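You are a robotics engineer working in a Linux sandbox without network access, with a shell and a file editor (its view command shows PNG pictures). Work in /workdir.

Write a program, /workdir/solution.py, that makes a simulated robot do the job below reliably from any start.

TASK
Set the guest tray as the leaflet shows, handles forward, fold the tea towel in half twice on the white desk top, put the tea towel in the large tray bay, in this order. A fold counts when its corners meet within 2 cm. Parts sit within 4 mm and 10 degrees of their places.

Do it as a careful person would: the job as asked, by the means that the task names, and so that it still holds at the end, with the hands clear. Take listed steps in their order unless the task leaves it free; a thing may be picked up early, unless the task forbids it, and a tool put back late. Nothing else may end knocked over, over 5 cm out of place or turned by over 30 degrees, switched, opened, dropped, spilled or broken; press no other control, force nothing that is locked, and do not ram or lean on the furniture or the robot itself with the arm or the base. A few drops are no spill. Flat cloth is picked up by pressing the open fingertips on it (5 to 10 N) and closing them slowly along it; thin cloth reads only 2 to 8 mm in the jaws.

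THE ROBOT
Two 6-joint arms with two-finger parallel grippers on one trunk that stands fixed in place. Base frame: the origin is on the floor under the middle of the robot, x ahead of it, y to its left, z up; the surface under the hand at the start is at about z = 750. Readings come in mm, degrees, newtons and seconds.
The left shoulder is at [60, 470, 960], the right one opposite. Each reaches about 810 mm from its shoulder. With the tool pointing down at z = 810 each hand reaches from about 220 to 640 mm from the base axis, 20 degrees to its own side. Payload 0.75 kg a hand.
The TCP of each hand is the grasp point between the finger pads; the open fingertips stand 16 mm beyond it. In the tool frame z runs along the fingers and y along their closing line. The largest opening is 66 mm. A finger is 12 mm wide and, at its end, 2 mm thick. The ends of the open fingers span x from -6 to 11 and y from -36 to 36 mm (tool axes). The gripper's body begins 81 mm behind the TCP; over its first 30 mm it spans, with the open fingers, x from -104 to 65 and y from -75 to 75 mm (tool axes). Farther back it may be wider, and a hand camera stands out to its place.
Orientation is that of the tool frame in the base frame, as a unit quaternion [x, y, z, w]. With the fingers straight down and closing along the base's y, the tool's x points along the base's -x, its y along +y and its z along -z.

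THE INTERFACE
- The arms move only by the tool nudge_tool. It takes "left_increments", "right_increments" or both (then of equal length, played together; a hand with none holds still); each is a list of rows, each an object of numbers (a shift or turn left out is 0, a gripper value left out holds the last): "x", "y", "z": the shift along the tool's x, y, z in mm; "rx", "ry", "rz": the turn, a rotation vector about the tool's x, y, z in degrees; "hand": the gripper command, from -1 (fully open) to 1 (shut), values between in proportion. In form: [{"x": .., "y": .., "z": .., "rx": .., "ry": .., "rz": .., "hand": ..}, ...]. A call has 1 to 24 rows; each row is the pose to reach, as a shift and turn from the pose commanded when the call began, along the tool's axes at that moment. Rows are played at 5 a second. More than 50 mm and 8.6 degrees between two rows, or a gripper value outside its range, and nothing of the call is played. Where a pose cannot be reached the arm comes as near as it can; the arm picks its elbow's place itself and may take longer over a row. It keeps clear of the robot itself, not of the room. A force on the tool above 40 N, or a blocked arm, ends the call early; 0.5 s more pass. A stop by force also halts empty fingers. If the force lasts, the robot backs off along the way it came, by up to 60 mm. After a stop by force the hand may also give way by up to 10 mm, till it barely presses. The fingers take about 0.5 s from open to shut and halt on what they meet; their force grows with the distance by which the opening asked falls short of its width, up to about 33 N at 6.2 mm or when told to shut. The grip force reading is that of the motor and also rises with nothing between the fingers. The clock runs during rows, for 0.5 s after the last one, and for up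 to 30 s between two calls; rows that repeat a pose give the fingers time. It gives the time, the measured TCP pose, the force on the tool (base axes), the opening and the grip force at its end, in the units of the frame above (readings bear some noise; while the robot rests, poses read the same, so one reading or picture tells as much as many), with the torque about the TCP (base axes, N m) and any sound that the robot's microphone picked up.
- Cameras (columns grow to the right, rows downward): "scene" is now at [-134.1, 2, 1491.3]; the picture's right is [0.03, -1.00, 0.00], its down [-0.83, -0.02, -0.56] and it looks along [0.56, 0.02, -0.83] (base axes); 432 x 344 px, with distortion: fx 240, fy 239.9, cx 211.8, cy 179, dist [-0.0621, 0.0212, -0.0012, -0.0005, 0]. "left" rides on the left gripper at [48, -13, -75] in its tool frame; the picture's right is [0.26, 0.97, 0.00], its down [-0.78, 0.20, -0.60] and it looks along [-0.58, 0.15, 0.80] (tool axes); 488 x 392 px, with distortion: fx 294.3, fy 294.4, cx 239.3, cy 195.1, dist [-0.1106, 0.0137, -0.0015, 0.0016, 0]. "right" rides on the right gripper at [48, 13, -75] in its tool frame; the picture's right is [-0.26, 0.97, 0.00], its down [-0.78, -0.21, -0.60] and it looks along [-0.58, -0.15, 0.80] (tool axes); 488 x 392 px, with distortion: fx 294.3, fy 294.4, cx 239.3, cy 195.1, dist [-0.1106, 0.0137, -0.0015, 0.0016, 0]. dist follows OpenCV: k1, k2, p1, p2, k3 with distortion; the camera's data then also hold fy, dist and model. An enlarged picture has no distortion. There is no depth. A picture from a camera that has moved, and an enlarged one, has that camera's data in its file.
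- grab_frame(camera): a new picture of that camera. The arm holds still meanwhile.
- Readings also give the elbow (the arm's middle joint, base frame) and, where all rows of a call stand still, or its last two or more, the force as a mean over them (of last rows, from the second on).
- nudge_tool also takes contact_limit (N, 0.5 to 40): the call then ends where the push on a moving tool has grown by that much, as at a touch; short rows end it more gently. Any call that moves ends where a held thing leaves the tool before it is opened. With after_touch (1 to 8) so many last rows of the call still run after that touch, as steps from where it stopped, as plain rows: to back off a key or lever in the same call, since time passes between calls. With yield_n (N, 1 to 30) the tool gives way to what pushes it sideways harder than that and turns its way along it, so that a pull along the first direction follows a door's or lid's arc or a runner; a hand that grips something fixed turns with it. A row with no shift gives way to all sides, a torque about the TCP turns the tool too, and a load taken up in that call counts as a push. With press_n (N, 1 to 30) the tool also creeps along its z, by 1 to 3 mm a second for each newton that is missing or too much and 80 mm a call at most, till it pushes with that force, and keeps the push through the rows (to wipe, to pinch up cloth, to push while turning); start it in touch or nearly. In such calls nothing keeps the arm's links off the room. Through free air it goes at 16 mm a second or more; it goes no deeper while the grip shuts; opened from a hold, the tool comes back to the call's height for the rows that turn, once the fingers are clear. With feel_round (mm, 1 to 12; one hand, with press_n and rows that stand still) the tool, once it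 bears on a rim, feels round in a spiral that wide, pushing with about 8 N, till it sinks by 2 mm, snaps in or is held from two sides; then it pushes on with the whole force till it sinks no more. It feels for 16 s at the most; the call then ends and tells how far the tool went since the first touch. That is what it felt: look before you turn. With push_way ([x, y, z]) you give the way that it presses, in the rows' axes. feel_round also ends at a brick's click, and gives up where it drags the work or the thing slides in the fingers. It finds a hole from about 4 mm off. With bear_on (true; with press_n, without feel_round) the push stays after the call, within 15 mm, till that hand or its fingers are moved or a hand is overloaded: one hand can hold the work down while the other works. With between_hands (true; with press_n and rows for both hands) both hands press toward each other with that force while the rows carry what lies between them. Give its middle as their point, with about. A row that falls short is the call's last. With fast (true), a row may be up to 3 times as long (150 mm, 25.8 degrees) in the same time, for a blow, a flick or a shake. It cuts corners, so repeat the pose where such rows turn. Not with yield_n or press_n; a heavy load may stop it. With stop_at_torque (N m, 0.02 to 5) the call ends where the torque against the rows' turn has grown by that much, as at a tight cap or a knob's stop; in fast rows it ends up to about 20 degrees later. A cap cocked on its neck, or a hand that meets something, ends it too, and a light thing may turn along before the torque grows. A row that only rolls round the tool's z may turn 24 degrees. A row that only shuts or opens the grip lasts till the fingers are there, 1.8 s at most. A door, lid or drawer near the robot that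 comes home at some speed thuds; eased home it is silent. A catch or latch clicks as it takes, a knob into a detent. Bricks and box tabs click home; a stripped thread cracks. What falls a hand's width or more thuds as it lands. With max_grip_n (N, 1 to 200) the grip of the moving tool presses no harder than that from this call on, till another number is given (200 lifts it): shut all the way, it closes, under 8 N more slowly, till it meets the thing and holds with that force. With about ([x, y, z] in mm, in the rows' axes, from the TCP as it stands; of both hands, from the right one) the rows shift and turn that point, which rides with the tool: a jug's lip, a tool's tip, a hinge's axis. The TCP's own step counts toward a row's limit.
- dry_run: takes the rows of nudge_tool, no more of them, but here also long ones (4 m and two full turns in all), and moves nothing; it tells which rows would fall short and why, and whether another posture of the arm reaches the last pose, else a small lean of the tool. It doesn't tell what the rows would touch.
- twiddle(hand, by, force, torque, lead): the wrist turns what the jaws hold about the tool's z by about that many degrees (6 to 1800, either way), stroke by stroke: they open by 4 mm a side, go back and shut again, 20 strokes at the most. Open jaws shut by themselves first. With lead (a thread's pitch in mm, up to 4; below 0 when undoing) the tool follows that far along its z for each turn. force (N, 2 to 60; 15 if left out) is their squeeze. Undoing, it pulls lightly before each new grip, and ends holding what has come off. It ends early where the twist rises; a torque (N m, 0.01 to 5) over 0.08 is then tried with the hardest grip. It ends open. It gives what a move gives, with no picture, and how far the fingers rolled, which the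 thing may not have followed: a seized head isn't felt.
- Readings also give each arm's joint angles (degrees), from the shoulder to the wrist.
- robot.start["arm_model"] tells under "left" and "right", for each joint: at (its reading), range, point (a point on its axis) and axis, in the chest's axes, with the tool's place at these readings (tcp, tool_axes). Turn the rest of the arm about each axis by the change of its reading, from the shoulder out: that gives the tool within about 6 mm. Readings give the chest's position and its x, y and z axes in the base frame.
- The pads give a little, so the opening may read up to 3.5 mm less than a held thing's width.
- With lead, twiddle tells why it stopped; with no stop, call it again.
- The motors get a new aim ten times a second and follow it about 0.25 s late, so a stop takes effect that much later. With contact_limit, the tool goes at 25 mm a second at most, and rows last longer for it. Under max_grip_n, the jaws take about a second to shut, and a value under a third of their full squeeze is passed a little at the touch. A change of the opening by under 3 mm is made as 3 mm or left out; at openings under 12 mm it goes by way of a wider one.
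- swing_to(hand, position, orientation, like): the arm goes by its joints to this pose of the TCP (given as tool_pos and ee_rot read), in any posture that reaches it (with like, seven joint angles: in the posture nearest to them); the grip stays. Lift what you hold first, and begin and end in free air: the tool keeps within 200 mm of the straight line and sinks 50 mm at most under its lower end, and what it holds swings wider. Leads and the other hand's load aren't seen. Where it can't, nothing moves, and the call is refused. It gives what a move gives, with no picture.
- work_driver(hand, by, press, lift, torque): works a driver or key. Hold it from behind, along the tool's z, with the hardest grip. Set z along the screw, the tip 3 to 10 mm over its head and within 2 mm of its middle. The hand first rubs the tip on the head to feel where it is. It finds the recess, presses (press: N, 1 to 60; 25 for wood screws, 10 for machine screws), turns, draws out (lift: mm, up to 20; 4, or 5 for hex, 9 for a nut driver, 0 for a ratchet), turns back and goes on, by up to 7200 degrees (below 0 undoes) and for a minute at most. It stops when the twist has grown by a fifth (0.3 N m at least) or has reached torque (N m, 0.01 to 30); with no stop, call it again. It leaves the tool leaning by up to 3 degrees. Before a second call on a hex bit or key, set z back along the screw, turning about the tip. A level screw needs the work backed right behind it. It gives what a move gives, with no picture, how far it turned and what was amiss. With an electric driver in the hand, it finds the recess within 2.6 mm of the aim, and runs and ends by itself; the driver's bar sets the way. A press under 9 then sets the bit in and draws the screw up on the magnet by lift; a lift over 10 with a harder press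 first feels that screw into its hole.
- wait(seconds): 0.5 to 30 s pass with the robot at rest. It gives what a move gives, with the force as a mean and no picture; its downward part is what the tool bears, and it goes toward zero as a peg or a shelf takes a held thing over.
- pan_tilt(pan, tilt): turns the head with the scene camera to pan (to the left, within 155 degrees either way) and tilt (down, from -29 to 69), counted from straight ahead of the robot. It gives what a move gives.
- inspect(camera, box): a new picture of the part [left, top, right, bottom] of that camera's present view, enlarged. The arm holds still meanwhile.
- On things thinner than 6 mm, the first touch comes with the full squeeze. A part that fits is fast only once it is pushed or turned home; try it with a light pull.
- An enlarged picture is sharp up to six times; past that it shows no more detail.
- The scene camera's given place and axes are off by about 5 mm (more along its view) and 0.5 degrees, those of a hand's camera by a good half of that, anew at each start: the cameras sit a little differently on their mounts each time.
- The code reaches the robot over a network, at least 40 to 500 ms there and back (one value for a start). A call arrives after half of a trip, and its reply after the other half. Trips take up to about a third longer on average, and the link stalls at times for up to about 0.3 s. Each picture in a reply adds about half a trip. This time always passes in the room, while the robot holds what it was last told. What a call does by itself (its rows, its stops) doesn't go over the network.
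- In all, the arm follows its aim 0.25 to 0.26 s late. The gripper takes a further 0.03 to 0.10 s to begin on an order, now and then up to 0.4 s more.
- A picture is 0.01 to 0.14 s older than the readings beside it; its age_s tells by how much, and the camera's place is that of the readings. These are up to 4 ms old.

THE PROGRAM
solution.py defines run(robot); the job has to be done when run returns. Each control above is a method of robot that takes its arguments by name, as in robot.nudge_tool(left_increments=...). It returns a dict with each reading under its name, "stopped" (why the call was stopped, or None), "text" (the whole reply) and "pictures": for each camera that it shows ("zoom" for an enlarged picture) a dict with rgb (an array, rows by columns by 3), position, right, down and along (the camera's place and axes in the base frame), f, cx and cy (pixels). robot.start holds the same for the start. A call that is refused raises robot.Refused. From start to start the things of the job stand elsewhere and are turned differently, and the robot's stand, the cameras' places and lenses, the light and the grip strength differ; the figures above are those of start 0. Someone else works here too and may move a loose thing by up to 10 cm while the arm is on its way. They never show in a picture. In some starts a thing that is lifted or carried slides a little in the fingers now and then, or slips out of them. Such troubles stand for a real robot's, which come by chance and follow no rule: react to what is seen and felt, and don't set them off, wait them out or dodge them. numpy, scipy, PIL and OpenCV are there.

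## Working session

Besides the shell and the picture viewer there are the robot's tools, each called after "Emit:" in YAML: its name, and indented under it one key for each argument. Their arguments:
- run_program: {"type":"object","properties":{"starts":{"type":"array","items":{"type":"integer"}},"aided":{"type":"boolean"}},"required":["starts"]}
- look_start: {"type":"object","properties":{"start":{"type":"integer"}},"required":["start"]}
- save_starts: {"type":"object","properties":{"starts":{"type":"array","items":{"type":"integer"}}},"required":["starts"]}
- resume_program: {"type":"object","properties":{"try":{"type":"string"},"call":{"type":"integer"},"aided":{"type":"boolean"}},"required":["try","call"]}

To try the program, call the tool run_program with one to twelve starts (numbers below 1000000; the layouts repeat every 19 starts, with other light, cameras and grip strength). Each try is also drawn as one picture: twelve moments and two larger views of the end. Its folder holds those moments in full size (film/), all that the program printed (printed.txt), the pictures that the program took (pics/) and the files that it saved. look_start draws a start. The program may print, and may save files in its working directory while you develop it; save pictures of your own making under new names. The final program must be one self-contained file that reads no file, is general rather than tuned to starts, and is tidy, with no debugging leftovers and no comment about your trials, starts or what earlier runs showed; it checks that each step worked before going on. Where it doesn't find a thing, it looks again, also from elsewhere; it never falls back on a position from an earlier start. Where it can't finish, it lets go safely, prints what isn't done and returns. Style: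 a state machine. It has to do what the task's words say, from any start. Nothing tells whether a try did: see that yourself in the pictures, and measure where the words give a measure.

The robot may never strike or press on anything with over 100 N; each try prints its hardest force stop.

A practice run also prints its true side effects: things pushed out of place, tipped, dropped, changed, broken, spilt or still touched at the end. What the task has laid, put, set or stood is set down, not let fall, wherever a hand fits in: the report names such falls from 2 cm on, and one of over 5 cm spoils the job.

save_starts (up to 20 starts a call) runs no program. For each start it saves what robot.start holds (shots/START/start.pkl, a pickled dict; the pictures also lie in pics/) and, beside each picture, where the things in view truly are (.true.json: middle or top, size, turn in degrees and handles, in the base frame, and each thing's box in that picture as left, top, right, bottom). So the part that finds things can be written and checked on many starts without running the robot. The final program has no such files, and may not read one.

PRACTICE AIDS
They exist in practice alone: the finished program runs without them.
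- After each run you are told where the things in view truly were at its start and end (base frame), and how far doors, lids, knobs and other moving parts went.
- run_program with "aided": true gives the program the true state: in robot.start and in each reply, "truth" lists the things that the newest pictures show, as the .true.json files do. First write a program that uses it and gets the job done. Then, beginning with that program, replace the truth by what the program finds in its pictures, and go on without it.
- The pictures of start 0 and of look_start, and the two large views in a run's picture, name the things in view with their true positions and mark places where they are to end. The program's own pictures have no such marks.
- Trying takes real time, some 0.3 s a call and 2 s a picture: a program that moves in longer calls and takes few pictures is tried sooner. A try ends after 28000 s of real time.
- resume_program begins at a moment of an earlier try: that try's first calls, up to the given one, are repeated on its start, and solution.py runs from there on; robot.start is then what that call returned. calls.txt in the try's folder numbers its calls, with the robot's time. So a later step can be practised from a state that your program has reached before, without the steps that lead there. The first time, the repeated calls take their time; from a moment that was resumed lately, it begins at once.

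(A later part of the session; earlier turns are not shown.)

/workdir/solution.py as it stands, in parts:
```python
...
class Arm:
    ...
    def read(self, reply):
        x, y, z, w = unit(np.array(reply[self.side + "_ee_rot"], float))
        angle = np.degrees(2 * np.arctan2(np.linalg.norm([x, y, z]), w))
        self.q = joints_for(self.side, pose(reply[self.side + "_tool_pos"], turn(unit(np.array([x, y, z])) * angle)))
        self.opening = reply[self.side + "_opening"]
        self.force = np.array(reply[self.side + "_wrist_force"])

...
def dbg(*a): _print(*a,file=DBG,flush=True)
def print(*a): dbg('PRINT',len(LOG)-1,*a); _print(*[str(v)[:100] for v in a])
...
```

Emit:
run_program:
  starts: [639,640,641,642,643,644,645,646,647,652,654,662]
  aided: true

```text
start 639: the program ran to its end; ended at 415 s after 164 calls; force stops 0; side effects: none; picture: runs/054_start639/film.png
truly, at the start (base frame, mm): guest tray middle [403.0, 24.0, 760.0], turned -91.0 degrees; red cup holder middle [435.0, -192.0, 776.0], turned -179.0 degrees; small white cup middle [292.0, -403.0, 780.0], turned 45.0 degrees; yellow cup holder middle [271.0, -194.0, 776.0], turned -179.0 degrees; small white cup middle [394.0, -293.0, 786.0], turned -80.0 degrees; green cup holder middle [517.0, -191.0, 776.0], turned -179.0 degrees; small white cup middle [459.0, -427.0, 780.0], turned -161.0 degrees; blue cup holder middle [353.0, -193.0, 776.0], turned -179.0 degrees; small white cup middle [497.0, -279.0, 786.0], turned 87.0 degrees; tea towel middle [527.0, 429.0, 751.0], its own corners [[289.0, 517.0, 752.0], [364.0, 232.0, 751.0], [767.0, 342.0, 754.0], [686.0, 628.0, 752.0]], 99% lying open; white desk top top [507.0, 35.0, 750.0], turned -90.0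 degrees; large tray bay top [349.0, 24.0, 755.0], turned -91.0 degrees; cup board middle [392.0, -247.0, 753.0], turned -89.0 degrees; tray leaflet middle [705.0, -74.0, 883.0], turned -92.0 degrees
truly, at the end (base frame, mm): guest tray middle [403.0, 24.0, 760.0], turned -91.0 degrees; red cup holder middle [435.0, -192.0, 776.0], turned -179.0 degrees; small white cup middle [292.0, -403.0, 780.0], turned 45.0 degrees; yellow cup holder middle [271.0, -194.0, 776.0], turned -179.0 degrees; small white cup middle [394.0, -293.0, 786.0], turned -80.0 degrees; green cup holder middle [517.0, -191.0, 776.0], turned -179.0 degrees; small white cup middle [459.0, -427.0, 780.0], turned -161.0 degrees; blue cup holder middle [353.0, -193.0, 776.0], turned -179.0 degrees; small white cup middle [497.0, -279.0, 786.0], turned 87.0 degrees; tea towel middle [348.0, 18.0, 760.0], its own corners [[272.0, 117.0, 765.0], [277.0, 115.0, 756.0], [276.0, 113.0, 757.0], [278.0, 112.0, 756.0]], 25% lying open; white desk top top [507.0, 35.0, 750.0], turned -90.0 degrees; large tray bay top [349.0, 24.0, 755.0], turned -91.0 degrees; cup board middle [392.0, -247.0, 753.0], turned -89.0 degrees
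All done.
gap 8
real 3410 cpu 10

start 640: the program ran to its end; ended at 403 s after 158 calls; force stops 0; side effects: none; picture: runs/054_start640/film.png
truly, at the start (base frame, mm): guest tray middle [413.0, 27.0, 760.0], turned -92.0 degrees; red cup holder middle [458.0, -195.0, 776.0], turned -180.0 degrees; small white cup middle [294.0, -300.0, 786.0], turned -90.0 degrees; yellow cup holder middle [294.0, -195.0, 776.0], turned -180.0 degrees; small white cup middle [324.0, -408.0, 780.0], turned -148.0 degrees; green cup holder middle [540.0, -195.0, 776.0], turned -180.0 degrees; small white cup middle [458.0, -300.0, 786.0], turned -90.0 degrees; blue cup holder middle [376.0, -195.0, 776.0], turned -180.0 degrees; small white cup middle [636.0, -386.0, 780.0], turned -70.0 degrees; tea towel middle [498.0, 432.0, 751.0], its own corners [[302.0, 592.0, 752.0], [281.0, 298.0, 751.0], [697.0, 272.0, 754.0], [713.0, 568.0, 752.0]], 99% lying open; white desk top top [507.0, 35.0, 750.0], turned -90.0 degrees; large tray bay top [359.0, 30.0, 755.0], turned -92.0 degrees; cup board middle [414.0, -250.0, 753.0], turned -90.0 degrees; tray leaflet middle [699.0, -60.0, 883.0], turned -90.0 degrees
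truly, at the end (base frame, mm): guest tray middle [413.0, 27.0, 760.0], turned -92.0 degrees; red cup holder middle [458.0, -195.0, 776.0], turned -180.0 degrees; small white cup middle [294.0, -300.0, 786.0], turned -90.0 degrees; yellow cup holder middle [294.0, -195.0, 776.0], turned -180.0 degrees; small white cup middle [324.0, -408.0, 780.0], turned -148.0 degrees; green cup holder middle [540.0, -195.0, 776.0], turned -180.0 degrees; small white cup middle [458.0, -300.0, 786.0], turned -90.0 degrees; blue cup holder middle [376.0, -195.0, 776.0], turned -180.0 degrees; small white cup middle [636.0, -386.0, 780.0], turned -70.0 degrees; tea towel middle [359.0, 28.0, 760.0], its own corners [[285.0, 130.0, 762.0], [292.0, 125.0, 756.0], [299.0, 130.0, 758.0], [295.0, 129.0, 756.0]], 26% lying open; white desk top top [507.0, 35.0, 750.0], turned -90.0 degrees; large tray bay top [359.0, 30.0, 755.0], turned -92.0 degrees; cup board middle [414.0, -250.0, 753.0], turned -90.0 degrees
fold_across: the fingers did not get both plies
All done.
gap 14
real 3937 cpu 10

start 641: the program ran to its end; ended at 413 s after 171 calls; force stops 0; side effects: none; picture: runs/054_start641/film.png
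truly, at the start (base frame, mm): guest tray middle [405.0, 44.0, 760.0], turned -86.0 degrees; red cup holder middle [446.0, -180.0, 776.0], turned -177.0 degrees; small white cup middle [288.0, -294.0, 786.0], turned -87.0 degrees; yellow cup holder middle [343.0, -185.0, 776.0], turned -99.0 degrees; small white cup middle [455.0, -279.0, 786.0], turned 162.0 degrees; green cup holder middle [528.0, -176.0, 776.0], turned -177.0 degrees; small white cup middle [708.0, -313.0, 780.0], turned -93.0 degrees; blue cup holder middle [361.0, -444.0, 770.0], turned 46.0 degrees; small white cup middle [545.0, -400.0, 780.0], turned -147.0 degrees; tea towel middle [484.0, 404.0, 751.0], its own corners [[312.0, 589.0, 752.0], [250.0, 301.0, 751.0], [659.0, 218.0, 754.0], [716.0, 510.0, 752.0]], 99% lying open; white desk top top [507.0, 35.0, 750.0], turned -90.0 degrees; large tray bay top [350.0, 40.0, 755.0], turned -86.0 degrees; cup board middle [405.0, -237.0, 753.0], turned -87.0 degrees; tray leaflet middle [704.0, -42.0, 883.0], turned -91.0 degrees
truly, at the end (base frame, mm): guest tray middle [405.0, 44.0, 760.0], turned -86.0 degrees; red cup holder middle [446.0, -180.0, 776.0], turned -177.0 degrees; small white cup middle [288.0, -294.0, 786.0], turned -87.0 degrees; yellow cup holder middle [343.0, -185.0, 776.0], turned -99.0 degrees; small white cup middle [455.0, -279.0, 786.0], turned 162.0 degrees; green cup holder middle [528.0, -176.0, 776.0], turned -177.0 degrees; small white cup middle [708.0, -313.0, 780.0], turned -93.0 degrees; blue cup holder middle [361.0, -444.0, 770.0], turned 46.0 degrees; small white cup middle [545.0, -400.0, 780.0], turned -147.0 degrees; tea towel middle [348.0, 39.0, 761.0], its own corners [[267.0, 135.0, 762.0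], [281.0, 153.0, 756.0], [270.0, 120.0, 759.0], [268.0, 120.0, 756.0]], 25% lying open; white desk top top [507.0, 35.0, 750.0], turned -90.0 degrees; large tray bay top [350.0, 40.0, 755.0], turned -86.0 degrees; cup board middle [405.0, -237.0, 753.0], turned -87.0 degrees
fold_across: the fingers did not get both plies
All done.
gap 35
real 3874 cpu 11

start 642: the program ran to its end; ended at 374 s after 154 calls; force stops 0; side effects: none; picture: runs/054_start642/film.png
truly, at the start (base frame, mm): guest tray middle [403.0, 18.0, 760.0], turned -89.0 degrees; red cup holder middle [458.0, -195.0, 776.0], turned 180.0 degrees; small white cup middle [485.0, -422.0, 780.0], turned -79.0 degrees; yellow cup holder middle [294.0, -195.0, 776.0], turned 180.0 degrees; small white cup middle [355.0, -329.0, 786.0], turned 89.0 degrees; green cup holder middle [540.0, -195.0, 776.0], turned 180.0 degrees; small white cup middle [458.0, -300.0, 786.0], turned -90.0 degrees; blue cup holder middle [376.0, -195.0, 776.0], turned 180.0 degrees; small white cup middle [540.0, -300.0, 786.0], turned -90.0 degrees; tea towel middle [546.0, 355.0, 751.0], its own corners [[322.0, 473.0, 752.0], [360.0, 180.0, 751.0], [773.0, 237.0, 754.0], [729.0, 531.0, 752.0]], 99% lying open; white desk top top [507.0, 34.0, 750.0], turned -90.0 degrees; large tray bay top [348.0, 17.0, 755.0], turned -89.0 degrees; cup board middle [414.0, -250.0, 753.0], turned -90.0 degrees
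truly, at the end (base frame, mm): guest tray middle [403.0, 18.0, 760.0], turned -89.0 degrees; red cup holder middle [458.0, -195.0, 776.0], turned 180.0 degrees; small white cup middle [485.0, -422.0, 780.0], turned -79.0 degrees; yellow cup holder middle [294.0, -195.0, 776.0], turned 180.0 degrees; small white cup middle [355.0, -329.0, 786.0], turned 89.0 degrees; green cup holder middle [540.0, -195.0, 776.0], turned 180.0 degrees; small white cup middle [458.0, -300.0, 786.0], turned -90.0 degrees; blue cup holder middle [376.0, -195.0, 776.0], turned 180.0 degrees; small white cup middle [540.0, -300.0, 786.0], turned -90.0 degrees; tea towel middle [347.0, 14.0, 760.0], its own corners [[268.0, 114.0, 764.0], [273.0, 119.0, 756.0], [274.0, 100.0, 758.0], [272.0, 101.0, 756.0]], 25% lying open; white desk top top [507.0, 34.0, 750.0], turned -90.0 degrees; large tray bay top [348.0, 17.0, 755.0], turned -89.0 degrees; cup board middle [414.0, -250.0, 753.0], turned -90.0 degrees
fold_across: the fingers did not get both plies
All done.
gap 19
real 3589 cpu 9

start 643: the program ran to its end; ended at 345 s after 145 calls; force stops 0; side effects: none; picture: runs/054_start643/film.png
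truly, at the start (base frame, mm): guest tray middle [394.0, 37.0, 760.0], turned -90.0 degrees; red cup holder middle [450.0, -182.0, 776.0], turned -178.0 degrees; small white cup middle [364.0, -291.0, 786.0], turned 1.0 degrees; yellow cup holder middle [286.0, -187.0, 776.0], turned -178.0 degrees; small white cup middle [495.0, -402.0, 780.0], turned -77.0 degrees; green cup holder middle [532.0, -180.0, 776.0], turned -178.0 degrees; small white cup middle [453.0, -287.0, 786.0], turned -88.0 degrees; blue cup holder middle [368.0, -185.0, 776.0], turned -178.0 degrees; small white cup middle [546.0, -315.0, 786.0], turned 8.0 degrees; tea towel middle [457.0, 408.0, 751.0], its own corners [[224.0, 506.0, 752.0], [286.0, 218.0, 751.0], [693.0, 310.0, 754.0], [625.0, 599.0, 752.0]], 99% lying open; white desk top top [507.0, 34.0, 750.0], turned -90.0 degrees; large tray bay top [339.0, 37.0, 755.0], turned -90.0 degrees; cup board middle [407.0, -238.0, 753.0], turned -88.0 degrees; tray leaflet middle [693.0, -42.0, 883.0], turned -88.0 degrees
truly, at the end (base frame, mm): guest tray middle [394.0, 37.0, 760.0], turned -90.0 degrees; red cup holder middle [450.0, -182.0, 776.0], turned -178.0 degrees; small white cup middle [364.0, -291.0, 786.0], turned 1.0 degrees; yellow cup holder middle [286.0, -187.0, 776.0], turned -178.0 degrees; small white cup middle [495.0, -402.0, 780.0], turned -77.0 degrees; green cup holder middle [532.0, -180.0, 776.0], turned -178.0 degrees; small white cup middle [453.0, -287.0, 786.0], turned -88.0 degrees; blue cup holder middle [368.0, -185.0, 776.0], turned -178.0 degrees; small white cup middle [546.0, -315.0, 786.0], turned 8.0 degrees; tea towel middle [339.0, 31.0, 760.0], its own corners [[260.0, 131.0, 763.0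], [268.0, 137.0, 756.0], [270.0, 125.0, 758.0], [270.0, 125.0, 756.0]], 26% lying open; white desk top top [507.0, 34.0, 750.0], turned -90.0 degrees; large tray bay top [339.0, 37.0, 755.0], turned -90.0 degrees; cup board middle [407.0, -238.0, 753.0], turned -88.0 degrees
All done.
gap 12
real 3232 cpu 9

start 644: the program ran to its end; ended at 422 s after 169 calls; force stops 0; side effects: none; picture: runs/054_start644/film.png
truly, at the start (base frame, mm): guest tray middle [405.0, 37.0, 760.0], turned -94.0 degrees; red cup holder middle [441.0, -184.0, 776.0], turned -178.0 degrees; small white cup middle [385.0, -290.0, 786.0], turned -7.0 degrees; yellow cup holder middle [277.0, -191.0, 776.0], turned -178.0 degrees; small white cup middle [396.0, -394.0, 780.0], turned -8.0 degrees; green cup holder middle [523.0, -180.0, 776.0], turned -178.0 degrees; small white cup middle [481.0, -280.0, 786.0], turned -4.0 degrees; blue cup holder middle [359.0, -188.0, 776.0], turned -178.0 degrees; small white cup middle [672.0, -338.0, 780.0], turned -37.0 degrees; tea towel middle [497.0, 448.0, 751.0], its own corners [[296.0, 602.0, 752.0], [284.0, 307.0, 751.0], [701.0, 294.0, 754.0], [708.0, 591.0, 752.0]], 99% lying open; white desk top top [507.0, 34.0, 750.0], turned -90.0 degrees; large tray bay top [350.0, 41.0, 755.0], turned -94.0 degrees; cup board middle [399.0, -241.0, 753.0], turned -88.0 degrees; tray leaflet middle [696.0, -52.0, 883.0], turned -89.0 degrees
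truly, at the end (base frame, mm): guest tray middle [405.0, 37.0, 760.0], turned -94.0 degrees; red cup holder middle [441.0, -184.0, 776.0], turned -178.0 degrees; small white cup middle [385.0, -290.0, 786.0], turned -7.0 degrees; yellow cup holder middle [277.0, -191.0, 776.0], turned -178.0 degrees; small white cup middle [396.0, -394.0, 780.0], turned -8.0 degrees; green cup holder middle [523.0, -180.0, 776.0], turned -178.0 degrees; small white cup middle [481.0, -280.0, 786.0], turned -4.0 degrees; blue cup holder middle [359.0, -188.0, 776.0], turned -178.0 degrees; small white cup middle [672.0, -338.0, 780.0], turned -37.0 degrees; tea towel middle [351.0, 37.0, 760.0], its own corners [[281.0, 142.0, 765.0], [289.0, 141.0, 756.0], [283.0, 132.0, 759.0], [285.0, 133.0, 756.0]], 25% lying open; white desk top top [507.0, 34.0, 750.0], turned -90.0 degrees; large tray bay top [350.0, 41.0, 755.0], turned -94.0 degrees; cup board middle [399.0, -241.0, 753.0], turned -88.0 degrees
fold_across: the fingers did not get both plies
All done.
gap 11
real 3606 cpu 10

start 645: the program ran to its end; ended at 364 s after 153 calls; force stops 0; side effects: none; picture: runs/054_start645/film.png
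truly, at the start (base frame, mm): guest tray middle [406.0, 33.0, 760.0], turned -89.0 degrees; red cup holder middle [474.0, -191.0, 776.0], turned -31.0 degrees; small white cup middle [341.0, -314.0, 786.0], turned 82.0 degrees; yellow cup holder middle [294.0, -195.0, 776.0], turned 180.0 degrees; small white cup middle [402.0, -420.0, 780.0], turned -105.0 degrees; green cup holder middle [505.0, -434.0, 770.0], turned 142.0 degrees; small white cup middle [458.0, -300.0, 786.0], turned -90.0 degrees; blue cup holder middle [376.0, -195.0, 776.0], turned 180.0 degrees; small white cup middle [540.0, -300.0, 786.0], turned -90.0 degrees; tea towel middle [474.0, 395.0, 751.0], its own corners [[294.0, 572.0, 752.0], [245.0, 281.0, 751.0], [657.0, 217.0, 754.0], [701.0, 511.0, 752.0]], 99% lying open; white desk top top [507.0, 34.0, 750.0], turned -90.0 degrees; large tray bay top [352.0, 32.0, 755.0], turned -89.0 degrees; cup board middle [414.0, -250.0, 753.0], turned -90.0 degrees
truly, at the end (base frame, mm): guest tray middle [406.0, 33.0, 760.0], turned -89.0 degrees; red cup holder middle [474.0, -191.0, 776.0], turned -31.0 degrees; small white cup middle [341.0, -314.0, 786.0], turned 82.0 degrees; yellow cup holder middle [294.0, -195.0, 776.0], turned 180.0 degrees; small white cup middle [402.0, -420.0, 780.0], turned -105.0 degrees; green cup holder middle [505.0, -434.0, 770.0], turned 142.0 degrees; small white cup middle [458.0, -300.0, 786.0], turned -90.0 degrees; blue cup holder middle [376.0, -195.0, 776.0], turned 180.0 degrees; small white cup middle [540.0, -300.0, 786.0], turned -90.0 degrees; tea towel middle [355.0, 30.0, 760.0], its own corners [[273.0, 127.0, 767.0], [282.0, 134.0, 756.0], [283.0, 117.0, 759.0], [284.0, 125.0, 756.0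]], 26% lying open; white desk top top [507.0, 34.0, 750.0], turned -90.0 degrees; large tray bay top [352.0, 32.0, 755.0], turned -89.0 degrees; cup board middle [414.0, -250.0, 753.0], turned -90.0 degrees
fold_across: the fingers did not get both plies
All done.
gap 17
real 3377 cpu 9

start 646: the program ran to its end; ended at 436 s after 180 calls; force stops 0; side effects: none; picture: runs/054_start646/film.png
truly, at the start (base frame, mm): guest tray middle [401.0, 32.0, 760.0], turned -90.0 degrees; red cup holder middle [458.0, -195.0, 776.0], turned 180.0 degrees; small white cup middle [353.0, -282.0, 786.0], turned -87.0 degrees; yellow cup holder middle [294.0, -195.0, 776.0], turned 180.0 degrees; small white cup middle [441.0, -297.0, 786.0], turned -117.0 degrees; green cup holder middle [547.0, -173.0, 776.0], turned 88.0 degrees; small white cup middle [395.0, -429.0, 780.0], turned -55.0 degrees; blue cup holder middle [376.0, -195.0, 776.0], turned 180.0 degrees; small white cup middle [555.0, -249.0, 786.0], turned -85.0 degrees; tea towel middle [478.0, 403.0, 751.0], its own corners [[233.0, 465.0, 752.0], [337.0, 190.0, 751.0], [725.0, 341.0, 754.0], [615.0, 617.0, 752.0]], 99% lying open; white desk top top [507.0, 34.0, 750.0], turned -90.0 degrees; large tray bay top [346.0, 31.0, 755.0], turned -90.0 degrees; cup board middle [414.0, -250.0, 753.0], turned -90.0 degrees; tray leaflet middle [699.0, -60.0, 883.0], turned -90.0 degrees
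truly, at the end (base frame, mm): guest tray middle [401.0, 32.0, 760.0], turned -90.0 degrees; red cup holder middle [458.0, -195.0, 776.0], turned 180.0 degrees; small white cup middle [353.0, -282.0, 786.0], turned -87.0 degrees; yellow cup holder middle [294.0, -195.0, 776.0], turned 180.0 degrees; small white cup middle [441.0, -297.0, 786.0], turned -117.0 degrees; green cup holder middle [547.0, -173.0, 776.0], turned 88.0 degrees; small white cup middle [395.0, -429.0, 780.0], turned -55.0 degrees; blue cup holder middle [376.0, -195.0, 776.0], turned 180.0 degrees; small white cup middle [555.0, -249.0, 786.0], turned -85.0 degrees; tea towel middle [346.0, 24.0, 760.0], its own corners [[270.0, 130.0, 761.0], [276.0, 135.0, 756.0], [277.0, 116.0, 757.0], [279.0, 118.0, 756.0]], 25% lying open; white desk top top [507.0, 34.0, 750.0], turned -90.0 degrees; large tray bay top [346.0, 31.0, 755.0], turned -90.0 degrees; cup board middle [414.0, -250.0, 753.0], turned -90.0 degrees
fold_across: the fingers did not get both plies
All done.
gap 19
real 4046 cpu 11

start 647: the program ran to its end; ended at 363 s after 150 calls; force stops 0; side effects: none; picture: runs/054_start647/film.png
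truly, at the start (base frame, mm): guest tray middle [415.0, 36.0, 760.0], turned -87.0 degrees; red cup holder middle [460.0, -414.0, 770.0], turned 89.0 degrees; small white cup middle [322.0, -282.0, 786.0], turned -82.0 degrees; yellow cup holder middle [599.0, -400.0, 770.0], turned -87.0 degrees; small white cup middle [362.0, -413.0, 780.0], turned -138.0 degrees; green cup holder middle [540.0, -195.0, 776.0], turned 180.0 degrees; small white cup middle [484.0, -293.0, 786.0], turned 28.0 degrees; blue cup holder middle [376.0, -195.0, 776.0], turned 180.0 degrees; small white cup middle [460.0, -173.0, 786.0], turned 16.0 degrees; tea towel middle [515.0, 358.0, 751.0], its own corners [[315.0, 513.0, 752.0], [301.0, 219.0, 751.0], [718.0, 202.0, 754.0], [727.0, 500.0, 752.0]], 99% lying open; white desk top top [507.0, 34.0, 750.0], turned -90.0 degrees; large tray bay top [361.0, 33.0, 755.0], turned -87.0 degrees; cup board middle [414.0, -250.0, 753.0], turned -90.0 degrees; tray leaflet middle [702.0, -59.0, 883.0], turned -88.0 degrees
truly, at the end (base frame, mm): guest tray middle [415.0, 36.0, 760.0], turned -87.0 degrees; red cup holder middle [460.0, -414.0, 770.0], turned 89.0 degrees; small white cup middle [322.0, -282.0, 786.0], turned -82.0 degrees; yellow cup holder middle [599.0, -400.0, 770.0], turned -87.0 degrees; small white cup middle [362.0, -413.0, 780.0], turned -138.0 degrees; green cup holder middle [540.0, -195.0, 776.0], turned 180.0 degrees; small white cup middle [484.0, -293.0, 786.0], turned 28.0 degrees; blue cup holder middle [376.0, -195.0, 776.0], turned 180.0 degrees; small white cup middle [460.0, -173.0, 786.0], turned 16.0 degrees; tea towel middle [362.0, 30.0, 760.0], its own corners [[277.0, 118.0, 763.0], [287.0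, 120.0, 756.0], [280.0, 115.0, 756.0], [291.0, 125.0, 756.0]], 25% lying open; white desk top top [507.0, 34.0, 750.0], turned -90.0 degrees; large tray bay top [361.0, 33.0, 755.0], turned -87.0 degrees; cup board middle [414.0, -250.0, 753.0], turned -90.0 degrees
All done.
gap 16
real 3389 cpu 9

start 652: the program ran to its end; ended at 424 s after 180 calls; force stops 0; side effects: none; picture: runs/054_start652/film.png
truly, at the start (base frame, mm): guest tray middle [364.0, -30.0, 760.0], turned -90.0 degrees; red cup holder middle [281.0, -451.0, 770.0], turned 72.0 degrees; small white cup middle [244.0, -350.0, 786.0], turned -90.0 degrees; yellow cup holder middle [244.0, -245.0, 776.0], turned 180.0 degrees; small white cup middle [384.0, -339.0, 786.0], turned 169.0 degrees; green cup holder middle [439.0, -239.0, 776.0], turned 54.0 degrees; small white cup middle [450.0, -468.0, 780.0], turned 2.0 degrees; blue cup holder middle [326.0, -245.0, 776.0], turned 180.0 degrees; small white cup middle [666.0, -360.0, 780.0], turned -66.0 degrees; tea towel middle [487.0, 371.0, 751.0], its own corners [[303.0, 545.0, 752.0], [260.0, 253.0, 751.0], [673.0, 196.0, 754.0], [712.0, 491.0, 752.0]], 99% lying open; white desk top top [457.0, -16.0, 750.0], turned -90.0 degrees; large tray bay top [309.0, -30.0, 755.0], turned -90.0 degrees; cup board middle [364.0, -300.0, 753.0], turned -90.0 degrees; tray leaflet middle [648.0, -92.0, 883.0], turned -88.0 degrees
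truly, at the end (base frame, mm): guest tray middle [364.0, -30.0, 760.0], turned -90.0 degrees; red cup holder middle [281.0, -451.0, 770.0], turned 72.0 degrees; small white cup middle [244.0, -350.0, 786.0], turned -90.0 degrees; yellow cup holder middle [244.0, -245.0, 776.0], turned 180.0 degrees; small white cup middle [384.0, -339.0, 786.0], turned 169.0 degrees; green cup holder middle [439.0, -239.0, 776.0], turned 54.0 degrees; small white cup middle [450.0, -468.0, 780.0], turned 2.0 degrees; blue cup holder middle [326.0, -245.0, 776.0], turned 180.0 degrees; small white cup middle [666.0, -360.0, 780.0], turned -66.0 degrees; tea towel middle [311.0, -27.0, 760.0], its own corners [[240.0, 71.0, 766.0], [241.0, 63.0, 758.0], [245.0, 74.0, 759.0], [239.0, 72.0, 756.0]], 25% lying open; white desk top top [457.0, -16.0, 750.0], turned -90.0 degrees; large tray bay top [309.0, -30.0, 755.0], turned -90.0 degrees; cup board middle [364.0, -300.0, 753.0], turned -90.0 degrees
fold_across: the fingers did not get both plies
All done.
gap 12
real 3610 cpu 11

start 654: the program ran to its end; ended at 449 s after 178 calls; force stops 0; side effects: none; picture: runs/054_start654/film.png
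truly, at the start (base frame, mm): guest tray middle [368.0, -18.0, 760.0], turned -87.0 degrees; red cup holder middle [415.0, -346.0, 776.0], turned -95.0 degrees; small white cup middle [249.0, -481.0, 780.0], turned 68.0 degrees; yellow cup holder middle [244.0, -245.0, 776.0], turned 180.0 degrees; small white cup middle [326.0, -350.0, 786.0], turned -90.0 degrees; green cup holder middle [456.0, -252.0, 776.0], turned 19.0 degrees; small white cup middle [334.0, -480.0, 780.0], turned -171.0 degrees; blue cup holder middle [329.0, -236.0, 776.0], turned -94.0 degrees; small white cup middle [621.0, -379.0, 780.0], turned 63.0 degrees; tea towel middle [464.0, 397.0, 751.0], its own corners [[247.0, 527.0, 752.0], [268.0, 233.0, 751.0], [684.0, 267.0, 754.0], [657.0, 563.0, 752.0]], 99% lying open; white desk top top [457.0, -16.0, 750.0], turned -90.0 degrees; large tray bay top [314.0, -20.0, 755.0], turned -87.0 degrees; cup board middle [364.0, -300.0, 753.0], turned -90.0 degrees; tray leaflet middle [651.0, -101.0, 883.0], turned -90.0 degrees
truly, at the end (base frame, mm): guest tray middle [368.0, -18.0, 760.0], turned -87.0 degrees; red cup holder middle [415.0, -346.0, 776.0], turned -95.0 degrees; small white cup middle [249.0, -481.0, 780.0], turned 68.0 degrees; yellow cup holder middle [244.0, -245.0, 776.0], turned 180.0 degrees; small white cup middle [326.0, -350.0, 786.0], turned -90.0 degrees; green cup holder middle [456.0, -252.0, 776.0], turned 19.0 degrees; small white cup middle [334.0, -480.0, 780.0], turned -171.0 degrees; blue cup holder middle [329.0, -236.0, 776.0], turned -94.0 degrees; small white cup middle [621.0, -379.0, 780.0], turned 63.0 degrees; tea towel middle [316.0, -10.0, 759.0], its own corners [[231.0, 84.0, 764.0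], [242.0, 82.0, 758.0], [244.0, 83.0, 758.0], [241.0, 84.0, 756.0]], 26% lying open; white desk top top [457.0, -16.0, 750.0], turned -90.0 degrees; large tray bay top [314.0, -20.0, 755.0], turned -87.0 degrees; cup board middle [364.0, -300.0, 753.0], turned -90.0 degrees
fold_across: the fingers did not get both plies
fold_across: the fingers did not get both plies
All done.
gap 13
real 3836 cpu 10

start 662: the program ran to its end; ended at 407 s after 176 calls; force stops 0; side effects: none; picture: runs/054_start662/film.png
truly, at the start (base frame, mm): guest tray middle [394.0, 37.0, 760.0], turned -90.0 degrees; red cup holder middle [450.0, -182.0, 776.0], turned -178.0 degrees; small white cup middle [364.0, -291.0, 786.0], turned 1.0 degrees; yellow cup holder middle [286.0, -187.0, 776.0], turned -178.0 degrees; small white cup middle [495.0, -402.0, 780.0], turned -77.0 degrees; green cup holder middle [532.0, -180.0, 776.0], turned -178.0 degrees; small white cup middle [453.0, -287.0, 786.0], turned -88.0 degrees; blue cup holder middle [368.0, -185.0, 776.0], turned -178.0 degrees; small white cup middle [546.0, -315.0, 786.0], turned 8.0 degrees; tea towel middle [457.0, 408.0, 751.0], its own corners [[224.0, 506.0, 752.0], [286.0, 218.0, 751.0], [693.0, 310.0, 754.0], [625.0, 599.0, 752.0]], 99% lying open; white desk top top [507.0, 34.0, 750.0], turned -90.0 degrees; large tray bay top [339.0, 37.0, 755.0], turned -90.0 degrees; cup board middle [407.0, -238.0, 753.0], turned -88.0 degrees; tray leaflet middle [693.0, -42.0, 883.0], turned -88.0 degrees
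truly, at the end (base frame, mm): guest tray middle [394.0, 37.0, 760.0], turned -90.0 degrees; red cup holder middle [450.0, -182.0, 776.0], turned -178.0 degrees; small white cup middle [364.0, -291.0, 786.0], turned 1.0 degrees; yellow cup holder middle [286.0, -187.0, 776.0], turned -178.0 degrees; small white cup middle [495.0, -402.0, 780.0], turned -77.0 degrees; green cup holder middle [532.0, -180.0, 776.0], turned -178.0 degrees; small white cup middle [453.0, -287.0, 786.0], turned -88.0 degrees; blue cup holder middle [368.0, -185.0, 776.0], turned -178.0 degrees; small white cup middle [546.0, -315.0, 786.0], turned 8.0 degrees; tea towel middle [340.0, 36.0, 760.0], its own corners [[257.0, 129.0, 766.0], [281.0, 125.0, 759.0], [263.0, 127.0, 758.0], [261.0, 129.0, 756.0]], 25% lying open; white desk top top [507.0, 34.0, 750.0], turned -90.0 degrees; large tray bay top [339.0, 37.0, 755.0], turned -90.0 degrees; cup board middle [407.0, -238.0, 753.0], turned -88.0 degrees
fold_across: the fingers did not get both plies
All done.
gap 24
real 3551 cpu 11
```

```bash
cd /workdir && cp final_v2.py solution.py; uptime; nproc; for d in runs/054_start6*; do echo "== ${d: -3}"; python3 - $d <<'E'
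import re,sys
t=open(sys.argv[1]+'/dbg.txt').read()
print('  ',[(m.group(1),re.findall(r'hold \d+ \[.*?\] ([\d.]+)',m.group(2))[:2]) for m in re.finditer(r'STEP fold_across (\d)(.*?)(?=SURVEY|\Z)',t,re.S)], 'near/far',[(int(m[0]),int(m[1])) for m in re.findall(r'SURVEY \d+ \[\[(\d+),.*\[(\d+), \d+, \d+\]\] .*\nSTEP fold_across',t)])
for l in t.split('\n'):
    if 'PAT' in l: print(l)
E
done
```

```text
 04:44:16 up 21:07,  0 users,  load average: 0.17, 0.08, 0.02
2
== 639
   [('0', ['4.7', '4.0'])] near/far [(295, 699)]
  PAT start [[-3, 2, 13], [0, 2, 3], [-2, 2, 1]] 4 13
  PAT A [[-4, 4, 11], [0, 3, 1], [-2, 1, 1]] 6 12
  PAT B [[-6, 5, 9], [-1, 3, 0], [-2, 1, 1]] 8 12
== 640
   [('0', ['3.2', '3.2']), ('1', ['3.4', '3.2'])] near/far [(313, 724), (275, 688)]
  PAT start [[-9, 0, 9], [-2, -6, 1], [4, 1, 3]] 13 14
  PAT B [[-10, 1, 7], [-3, -4, 0], [4, 1, 2]] 14 15
  PAT D [[-10, 1, 6], [-3, -4, 0], [4, 1, 2]] 14 15
== 641
   [('0', ['4.2', '3.3']), ('1', ['3.6', '3.3'])] near/far [(322, 721), (285, 686)]
  PAT start [[2, 13, 7], [13, 33, 0], [2, 0, 3]] 35 35
  PAT D [[0, 15, 6], [13, 33, 0], [2, 0, 3]] 35 35
  PAT A [[-1, 15, 6], [13, 33, 0], [2, 0, 3]] 35 35
== 642
   [('0', ['3.4', '3.1']), ('1', ['3.4', '3.1'])] near/far [(323, 734), (291, 703)]
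  PAT start [[-2, 11, 11], [1, 16, 0], [1, 0, 2]] 16 16
  PAT A [[-4, 12, 9], [1, 17, 0], [1, 0, 2]] 17 17
  PAT B [[-4, 13, 8], [1, 18, 0], [2, -1, 2]] 19 19
== 643
   [('0', ['4.4', '4.0'])] near/far [(283, 694)]
  PAT start [[-7, 4, 10], [-2, 12, 0], [0, 0, 2]] 12 14
  PAT B [[-11, 6, 8], [-2, 12, 0], [0, 1, 1]] 13 15
  PAT D [[-10, 6, 7], [-2, 12, 0], [0, 0, 2]] 12 14
== 644
   [('0', ['3.8', '3.5']), ('1', ['4.0', '3.0'])] near/far [(300, 713), (265, 679)]
  PAT start [[-4, 7, 13], [1, 10, 0], [-2, -2, 4]] 12 15
  PAT D [[-4, 8, 10], [4, 8, 0], [-2, -2, 3]] 12 13
  PAT A [[-4, 9, 9], [4, 8, 0], [-2, -1, 3]] 11 13
== 645
   [('0', ['3.1', '3.1']), ('1', ['3.1', '3.1'])] near/far [(302, 704), (268, 674)]
  PAT start [[-9, 1, 14], [-2, 7, 0], [-2, -7, 4]] 14 17
  PAT A [[-10, 2, 11], [-2, 9, 0], [-2, -7, 3]] 16 16
  PAT B [[-11, 2, 11], [-2, 9, 0], [-1, -8, 3]] 17 17
== 646
   [('0', ['4.1', '3.7']), ('1', ['4.8', '4.8'])] near/far [(285, 683), (251, 648)]
  PAT start [[-8, 10, 10], [-2, 15, 0], [-3, -1, 1]] 16 16
  PAT B [[-9, 11, 7], [-2, 15, 0], [-3, -2, 1]] 17 17
  PAT D [[-9, 12, 5], [-3, 17, 0], [-2, -2, 1]] 19 19
== 647
   [('0', ['4.6', '4.2'])] near/far [(321, 734)]
  PAT start [[-13, -7, 8], [-4, -4, 0], [-11, -10, 0]] 15 17
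  PAT D [[-14, -7, 7], [-4, -4, 0], [-11, -10, 0]] 16 17
  PAT A [[-14, -7, 7], [-4, -5, 0], [-11, -10, 0]] 16 17
== 652
   [('0', ['3.5', '2.9']), ('1', ['6.1', '3.2'])] near/far [(318, 727), (287, 697)]
  PAT start [[0, -5, 11], [2, -8, 2], [6, 2, 4]] 11 12
  PAT B [[-2, -2, 10], [2, -8, 2], [6, 3, 4]] 12 12
  PAT D [[1, -1, 10], [2, -9, 2], [6, 2, 3]] 12 12
== 654
   [('0', ['2.9', '2.8']), ('1', ['5.7', '2.3']), ('2', ['4.0', '2.8'])] near/far [(280, 693), (249, 664), (232, 646)]
  PAT start [[-9, -2, 13], [0, -1, 2], [1, 0, 1]] 10 16
  PAT A [[-11, -1, 9], [1, -2, 2], [3, -1, 2]] 14 16
  PAT B [[-10, 0, 8], [1, -2, 2], [3, -1, 2]] 13 14
== 662
   [('0', ['3.2', '3.0']), ('1', ['6.2', '3.4'])] near/far [(259, 668), (220, 631)]
  PAT start [[-2, -2, 15], [20, -4, 3], [2, -3, 2]] 22 25
  PAT D [[-3, 0, 12], [20, -3, 3], [2, -2, 2]] 23 25
  PAT A [[-4, 0, 10], [20, -4, 3], [2, -2, 2]] 24 25
```

```bash
cd /workdir && rm -rf src_try && mv src src_try && cp -r src_v6 src && cat src/[a-z]_*.py | cmp - solution.py && cmp solution.py runs/051_start1030/solution.py && echo "solution.py is the program of run 051" && grep -n "open(\|pickle\|truth\|dbg\|sleep" solution.py; python3 - <<'E'
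import numpy as np
D={1019:((403,24,-91),[(510,126,-92),(508,56,-92),(508,-12,-95),(506,-81,-91)],[(516,-81),(518,55),(518,-14),(521,126)],[[278,121,768],[288,118,759],[282,121,757],[283,120,756]]),
1020:((413,27,-92),[(522,127,-94),(519,58,-94),(516,-12,-92),(513,-80,-92)],[(529,57),(523,-80),(533,126),(527,-13)],[[283,124,771],[295,127,756],[290,116,758],[293,125,756]]),
1021:((405,44,-86),[(503,154,-87),(507,84,-86),(511,17,-87),(515,-53,-87)],[(521,18),(513,155),(518,85),(525,-53)],[[270,131,767],[278,132,756],[274,129,760],[272,129,756]]),
1022:((403,18,-89),[(505,125,-91),(507,55,-90),(508,-14,-89),(509,-84,-88)],[(520,-83),(519,-14),(517,56),(516,125)],[[273,112,767],[278,117,756],[274,103,758],[274,104,756]]),
1023:((394,37,-90),[(498,141,-88),(498,73,-89),(498,4,-89),(499,-66,-89)],[(509,3),(509,-66),(509,142),(509,73)],[[201,520,732],[197,516,750],[594,577,762],[599,583,751]]),
1024:((405,37,-94),[(516,134,-95),(511,66,-92),(506,-5,-92),(502,-73,-93)],[(522,66),(512,-73),(527,134),(517,-5)],[[281,142,770],[289,144,759],[287,141,762],[287,143,756]]),
1025:((406,33,-89),[(510,138,-90),(511,69,-90),(510,0,-90),(511,-70,-90)],[(521,-1),(522,-70),(522,69),(521,138)],[[275,123,771],[286,130,756],[279,116,758],[281,124,756]]),
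1026:((401,32,-90),[(505,136,-91),(505,67,-91),(505,-3,-90),(505,-72,-88)],[(516,-3),(516,67),(516,-71),(516,136)],[[270,123,769],[277,126,756],[273,123,757],[273,123,756]]),
1027:((415,36,-87),[(514,145,-87),(517,76,-87),(523,8,-86),(526,-62,-87)],[(533,8),(536,-61),(528,77),(524,145)],[[281,122,769],[291,125,757],[285,122,758],[284,122,756]]),
1028:((408,26,-93),[(518,123,-94),(515,54,-94),(510,-14,-95),(506,-83,-94)],[(525,54),(517,-84),(521,-16),(528,123)],[[284,131,767],[292,129,759],[291,138,761],[288,137,756]]),
1029:((401,16,-89),[(503,123,-90),(505,52,-90),(506,-16,-90),(508,-85,-89)],[(517,-16),(515,53),(518,-84),(514,122)],[[267,108,768],[275,108,757],[276,107,760],[271,107,756]]),
1030:((408,18,-93),[(519,116,-94),(515,46,-95),(512,-23,-92),(507,-91,-93)],[(518,-91),(526,45),(522,-23),(530,115)],[[291,123,767],[287,122,758],[291,129,760],[280,129,756]])}
h=lambda a:np.array([np.cos(np.radians(a)),np.sin(np.radians(a))])
for k,(t,H,C,c) in D.items():
    rings=[np.array(t[:2])+115.5*h(t[2]+90)+y*h(t[2]+180) for y in (103.5,34.5,-34.5,-103.5)]; c=np.array(c,float)
    print(k,'holder off %.1f mm %d deg'%(max(np.linalg.norm(np.array(a[:2])+10.5*h(a[2]+90)-r) for a,r in zip(H,rings)),max(abs(a[2]-t[2]) for a in H)),
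      'cup off %.1f'%max(min(np.linalg.norm(a-r) for a in np.array(C)) for r in rings),
      'corners flat %.1f, 3D %.1f'%(max(np.linalg.norm((a-b)[:2]) for a in c for b in c),max(np.linalg.norm(a-b) for a in c for b in c)))
E
```

```text
solution.py is the program of run 051
1019 holder off 1.0 mm 4 deg cup off 1.8 corners flat 10.4, 3D 13.8
1020 holder off 1.3 mm 2 deg cup off 1.9 corners flat 12.4, 3D 19.4
1021 holder off 2.3 mm 1 deg cup off 3.0 corners flat 8.1, 3D 13.6
1022 holder off 1.8 mm 2 deg cup off 1.7 corners flat 14.6, 3D 14.7
1023 holder off 2.0 mm 2 deg cup off 1.6 corners flat 407.5, 3D 407.5
1024 holder off 2.5 mm 2 deg cup off 2.7 corners flat 8.2, 3D 15.3
1025 holder off 2.4 mm 1 deg cup off 2.0 corners flat 15.7, 3D 19.9
1026 holder off 1.1 mm 2 deg cup off 0.7 corners flat 7.6, 3D 15.1
1027 holder off 1.7 mm 1 deg cup off 1.0 corners flat 10.4, 3D 15.9
1028 holder off 1.5 mm 2 deg cup off 1.6 corners flat 9.9, 3D 13.2
1029 holder off 1.9 mm 1 deg cup off 1.5 corners flat 9.1, 3D 13.6
1030 holder off 1.4 mm 2 deg cup off 1.6 corners flat 12.5, 3D 16.7
```

View /workdir/runs/051_start1025/film.png

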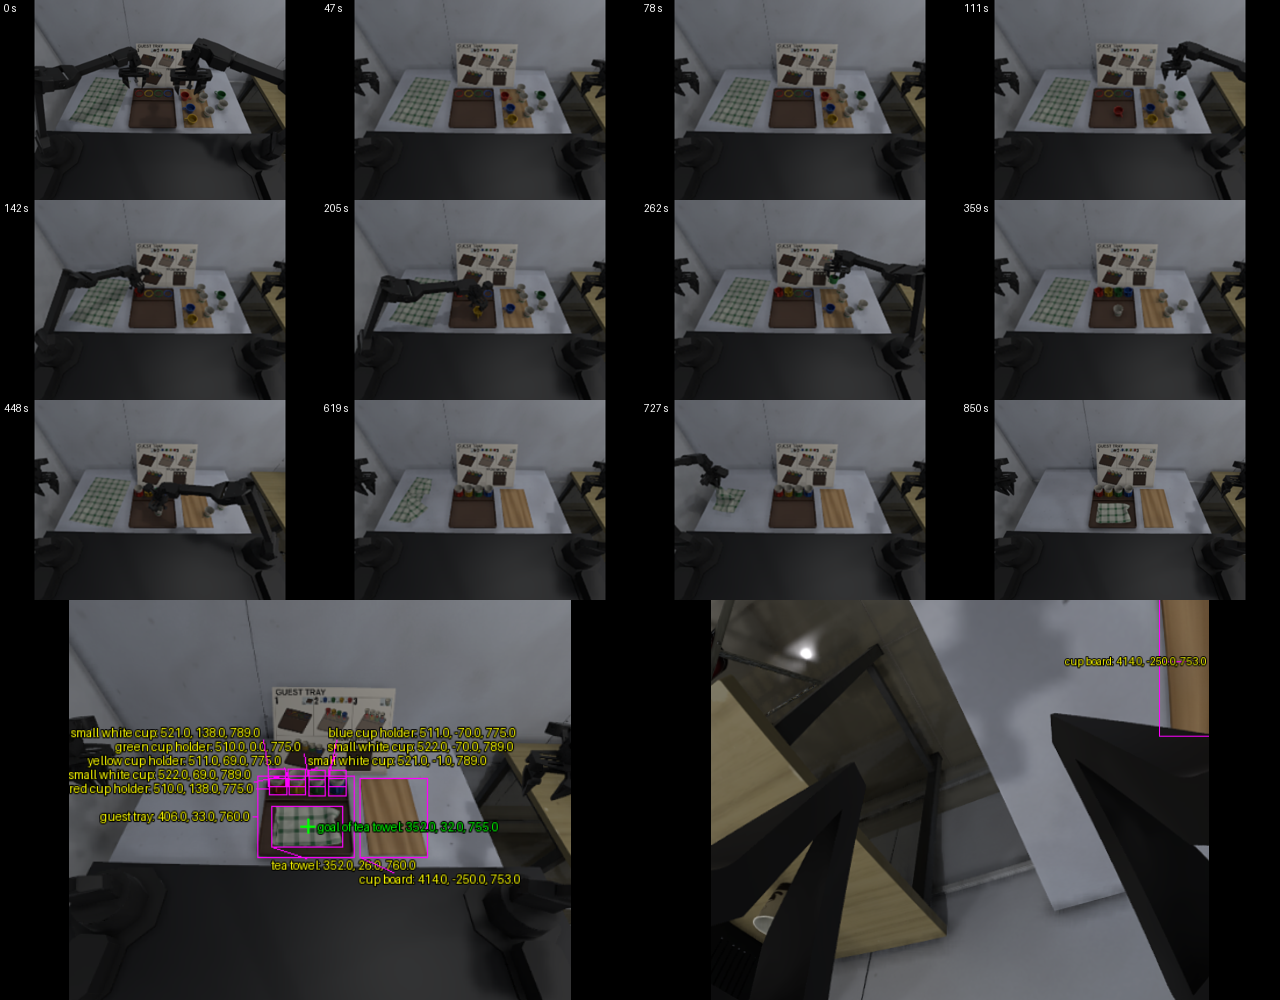

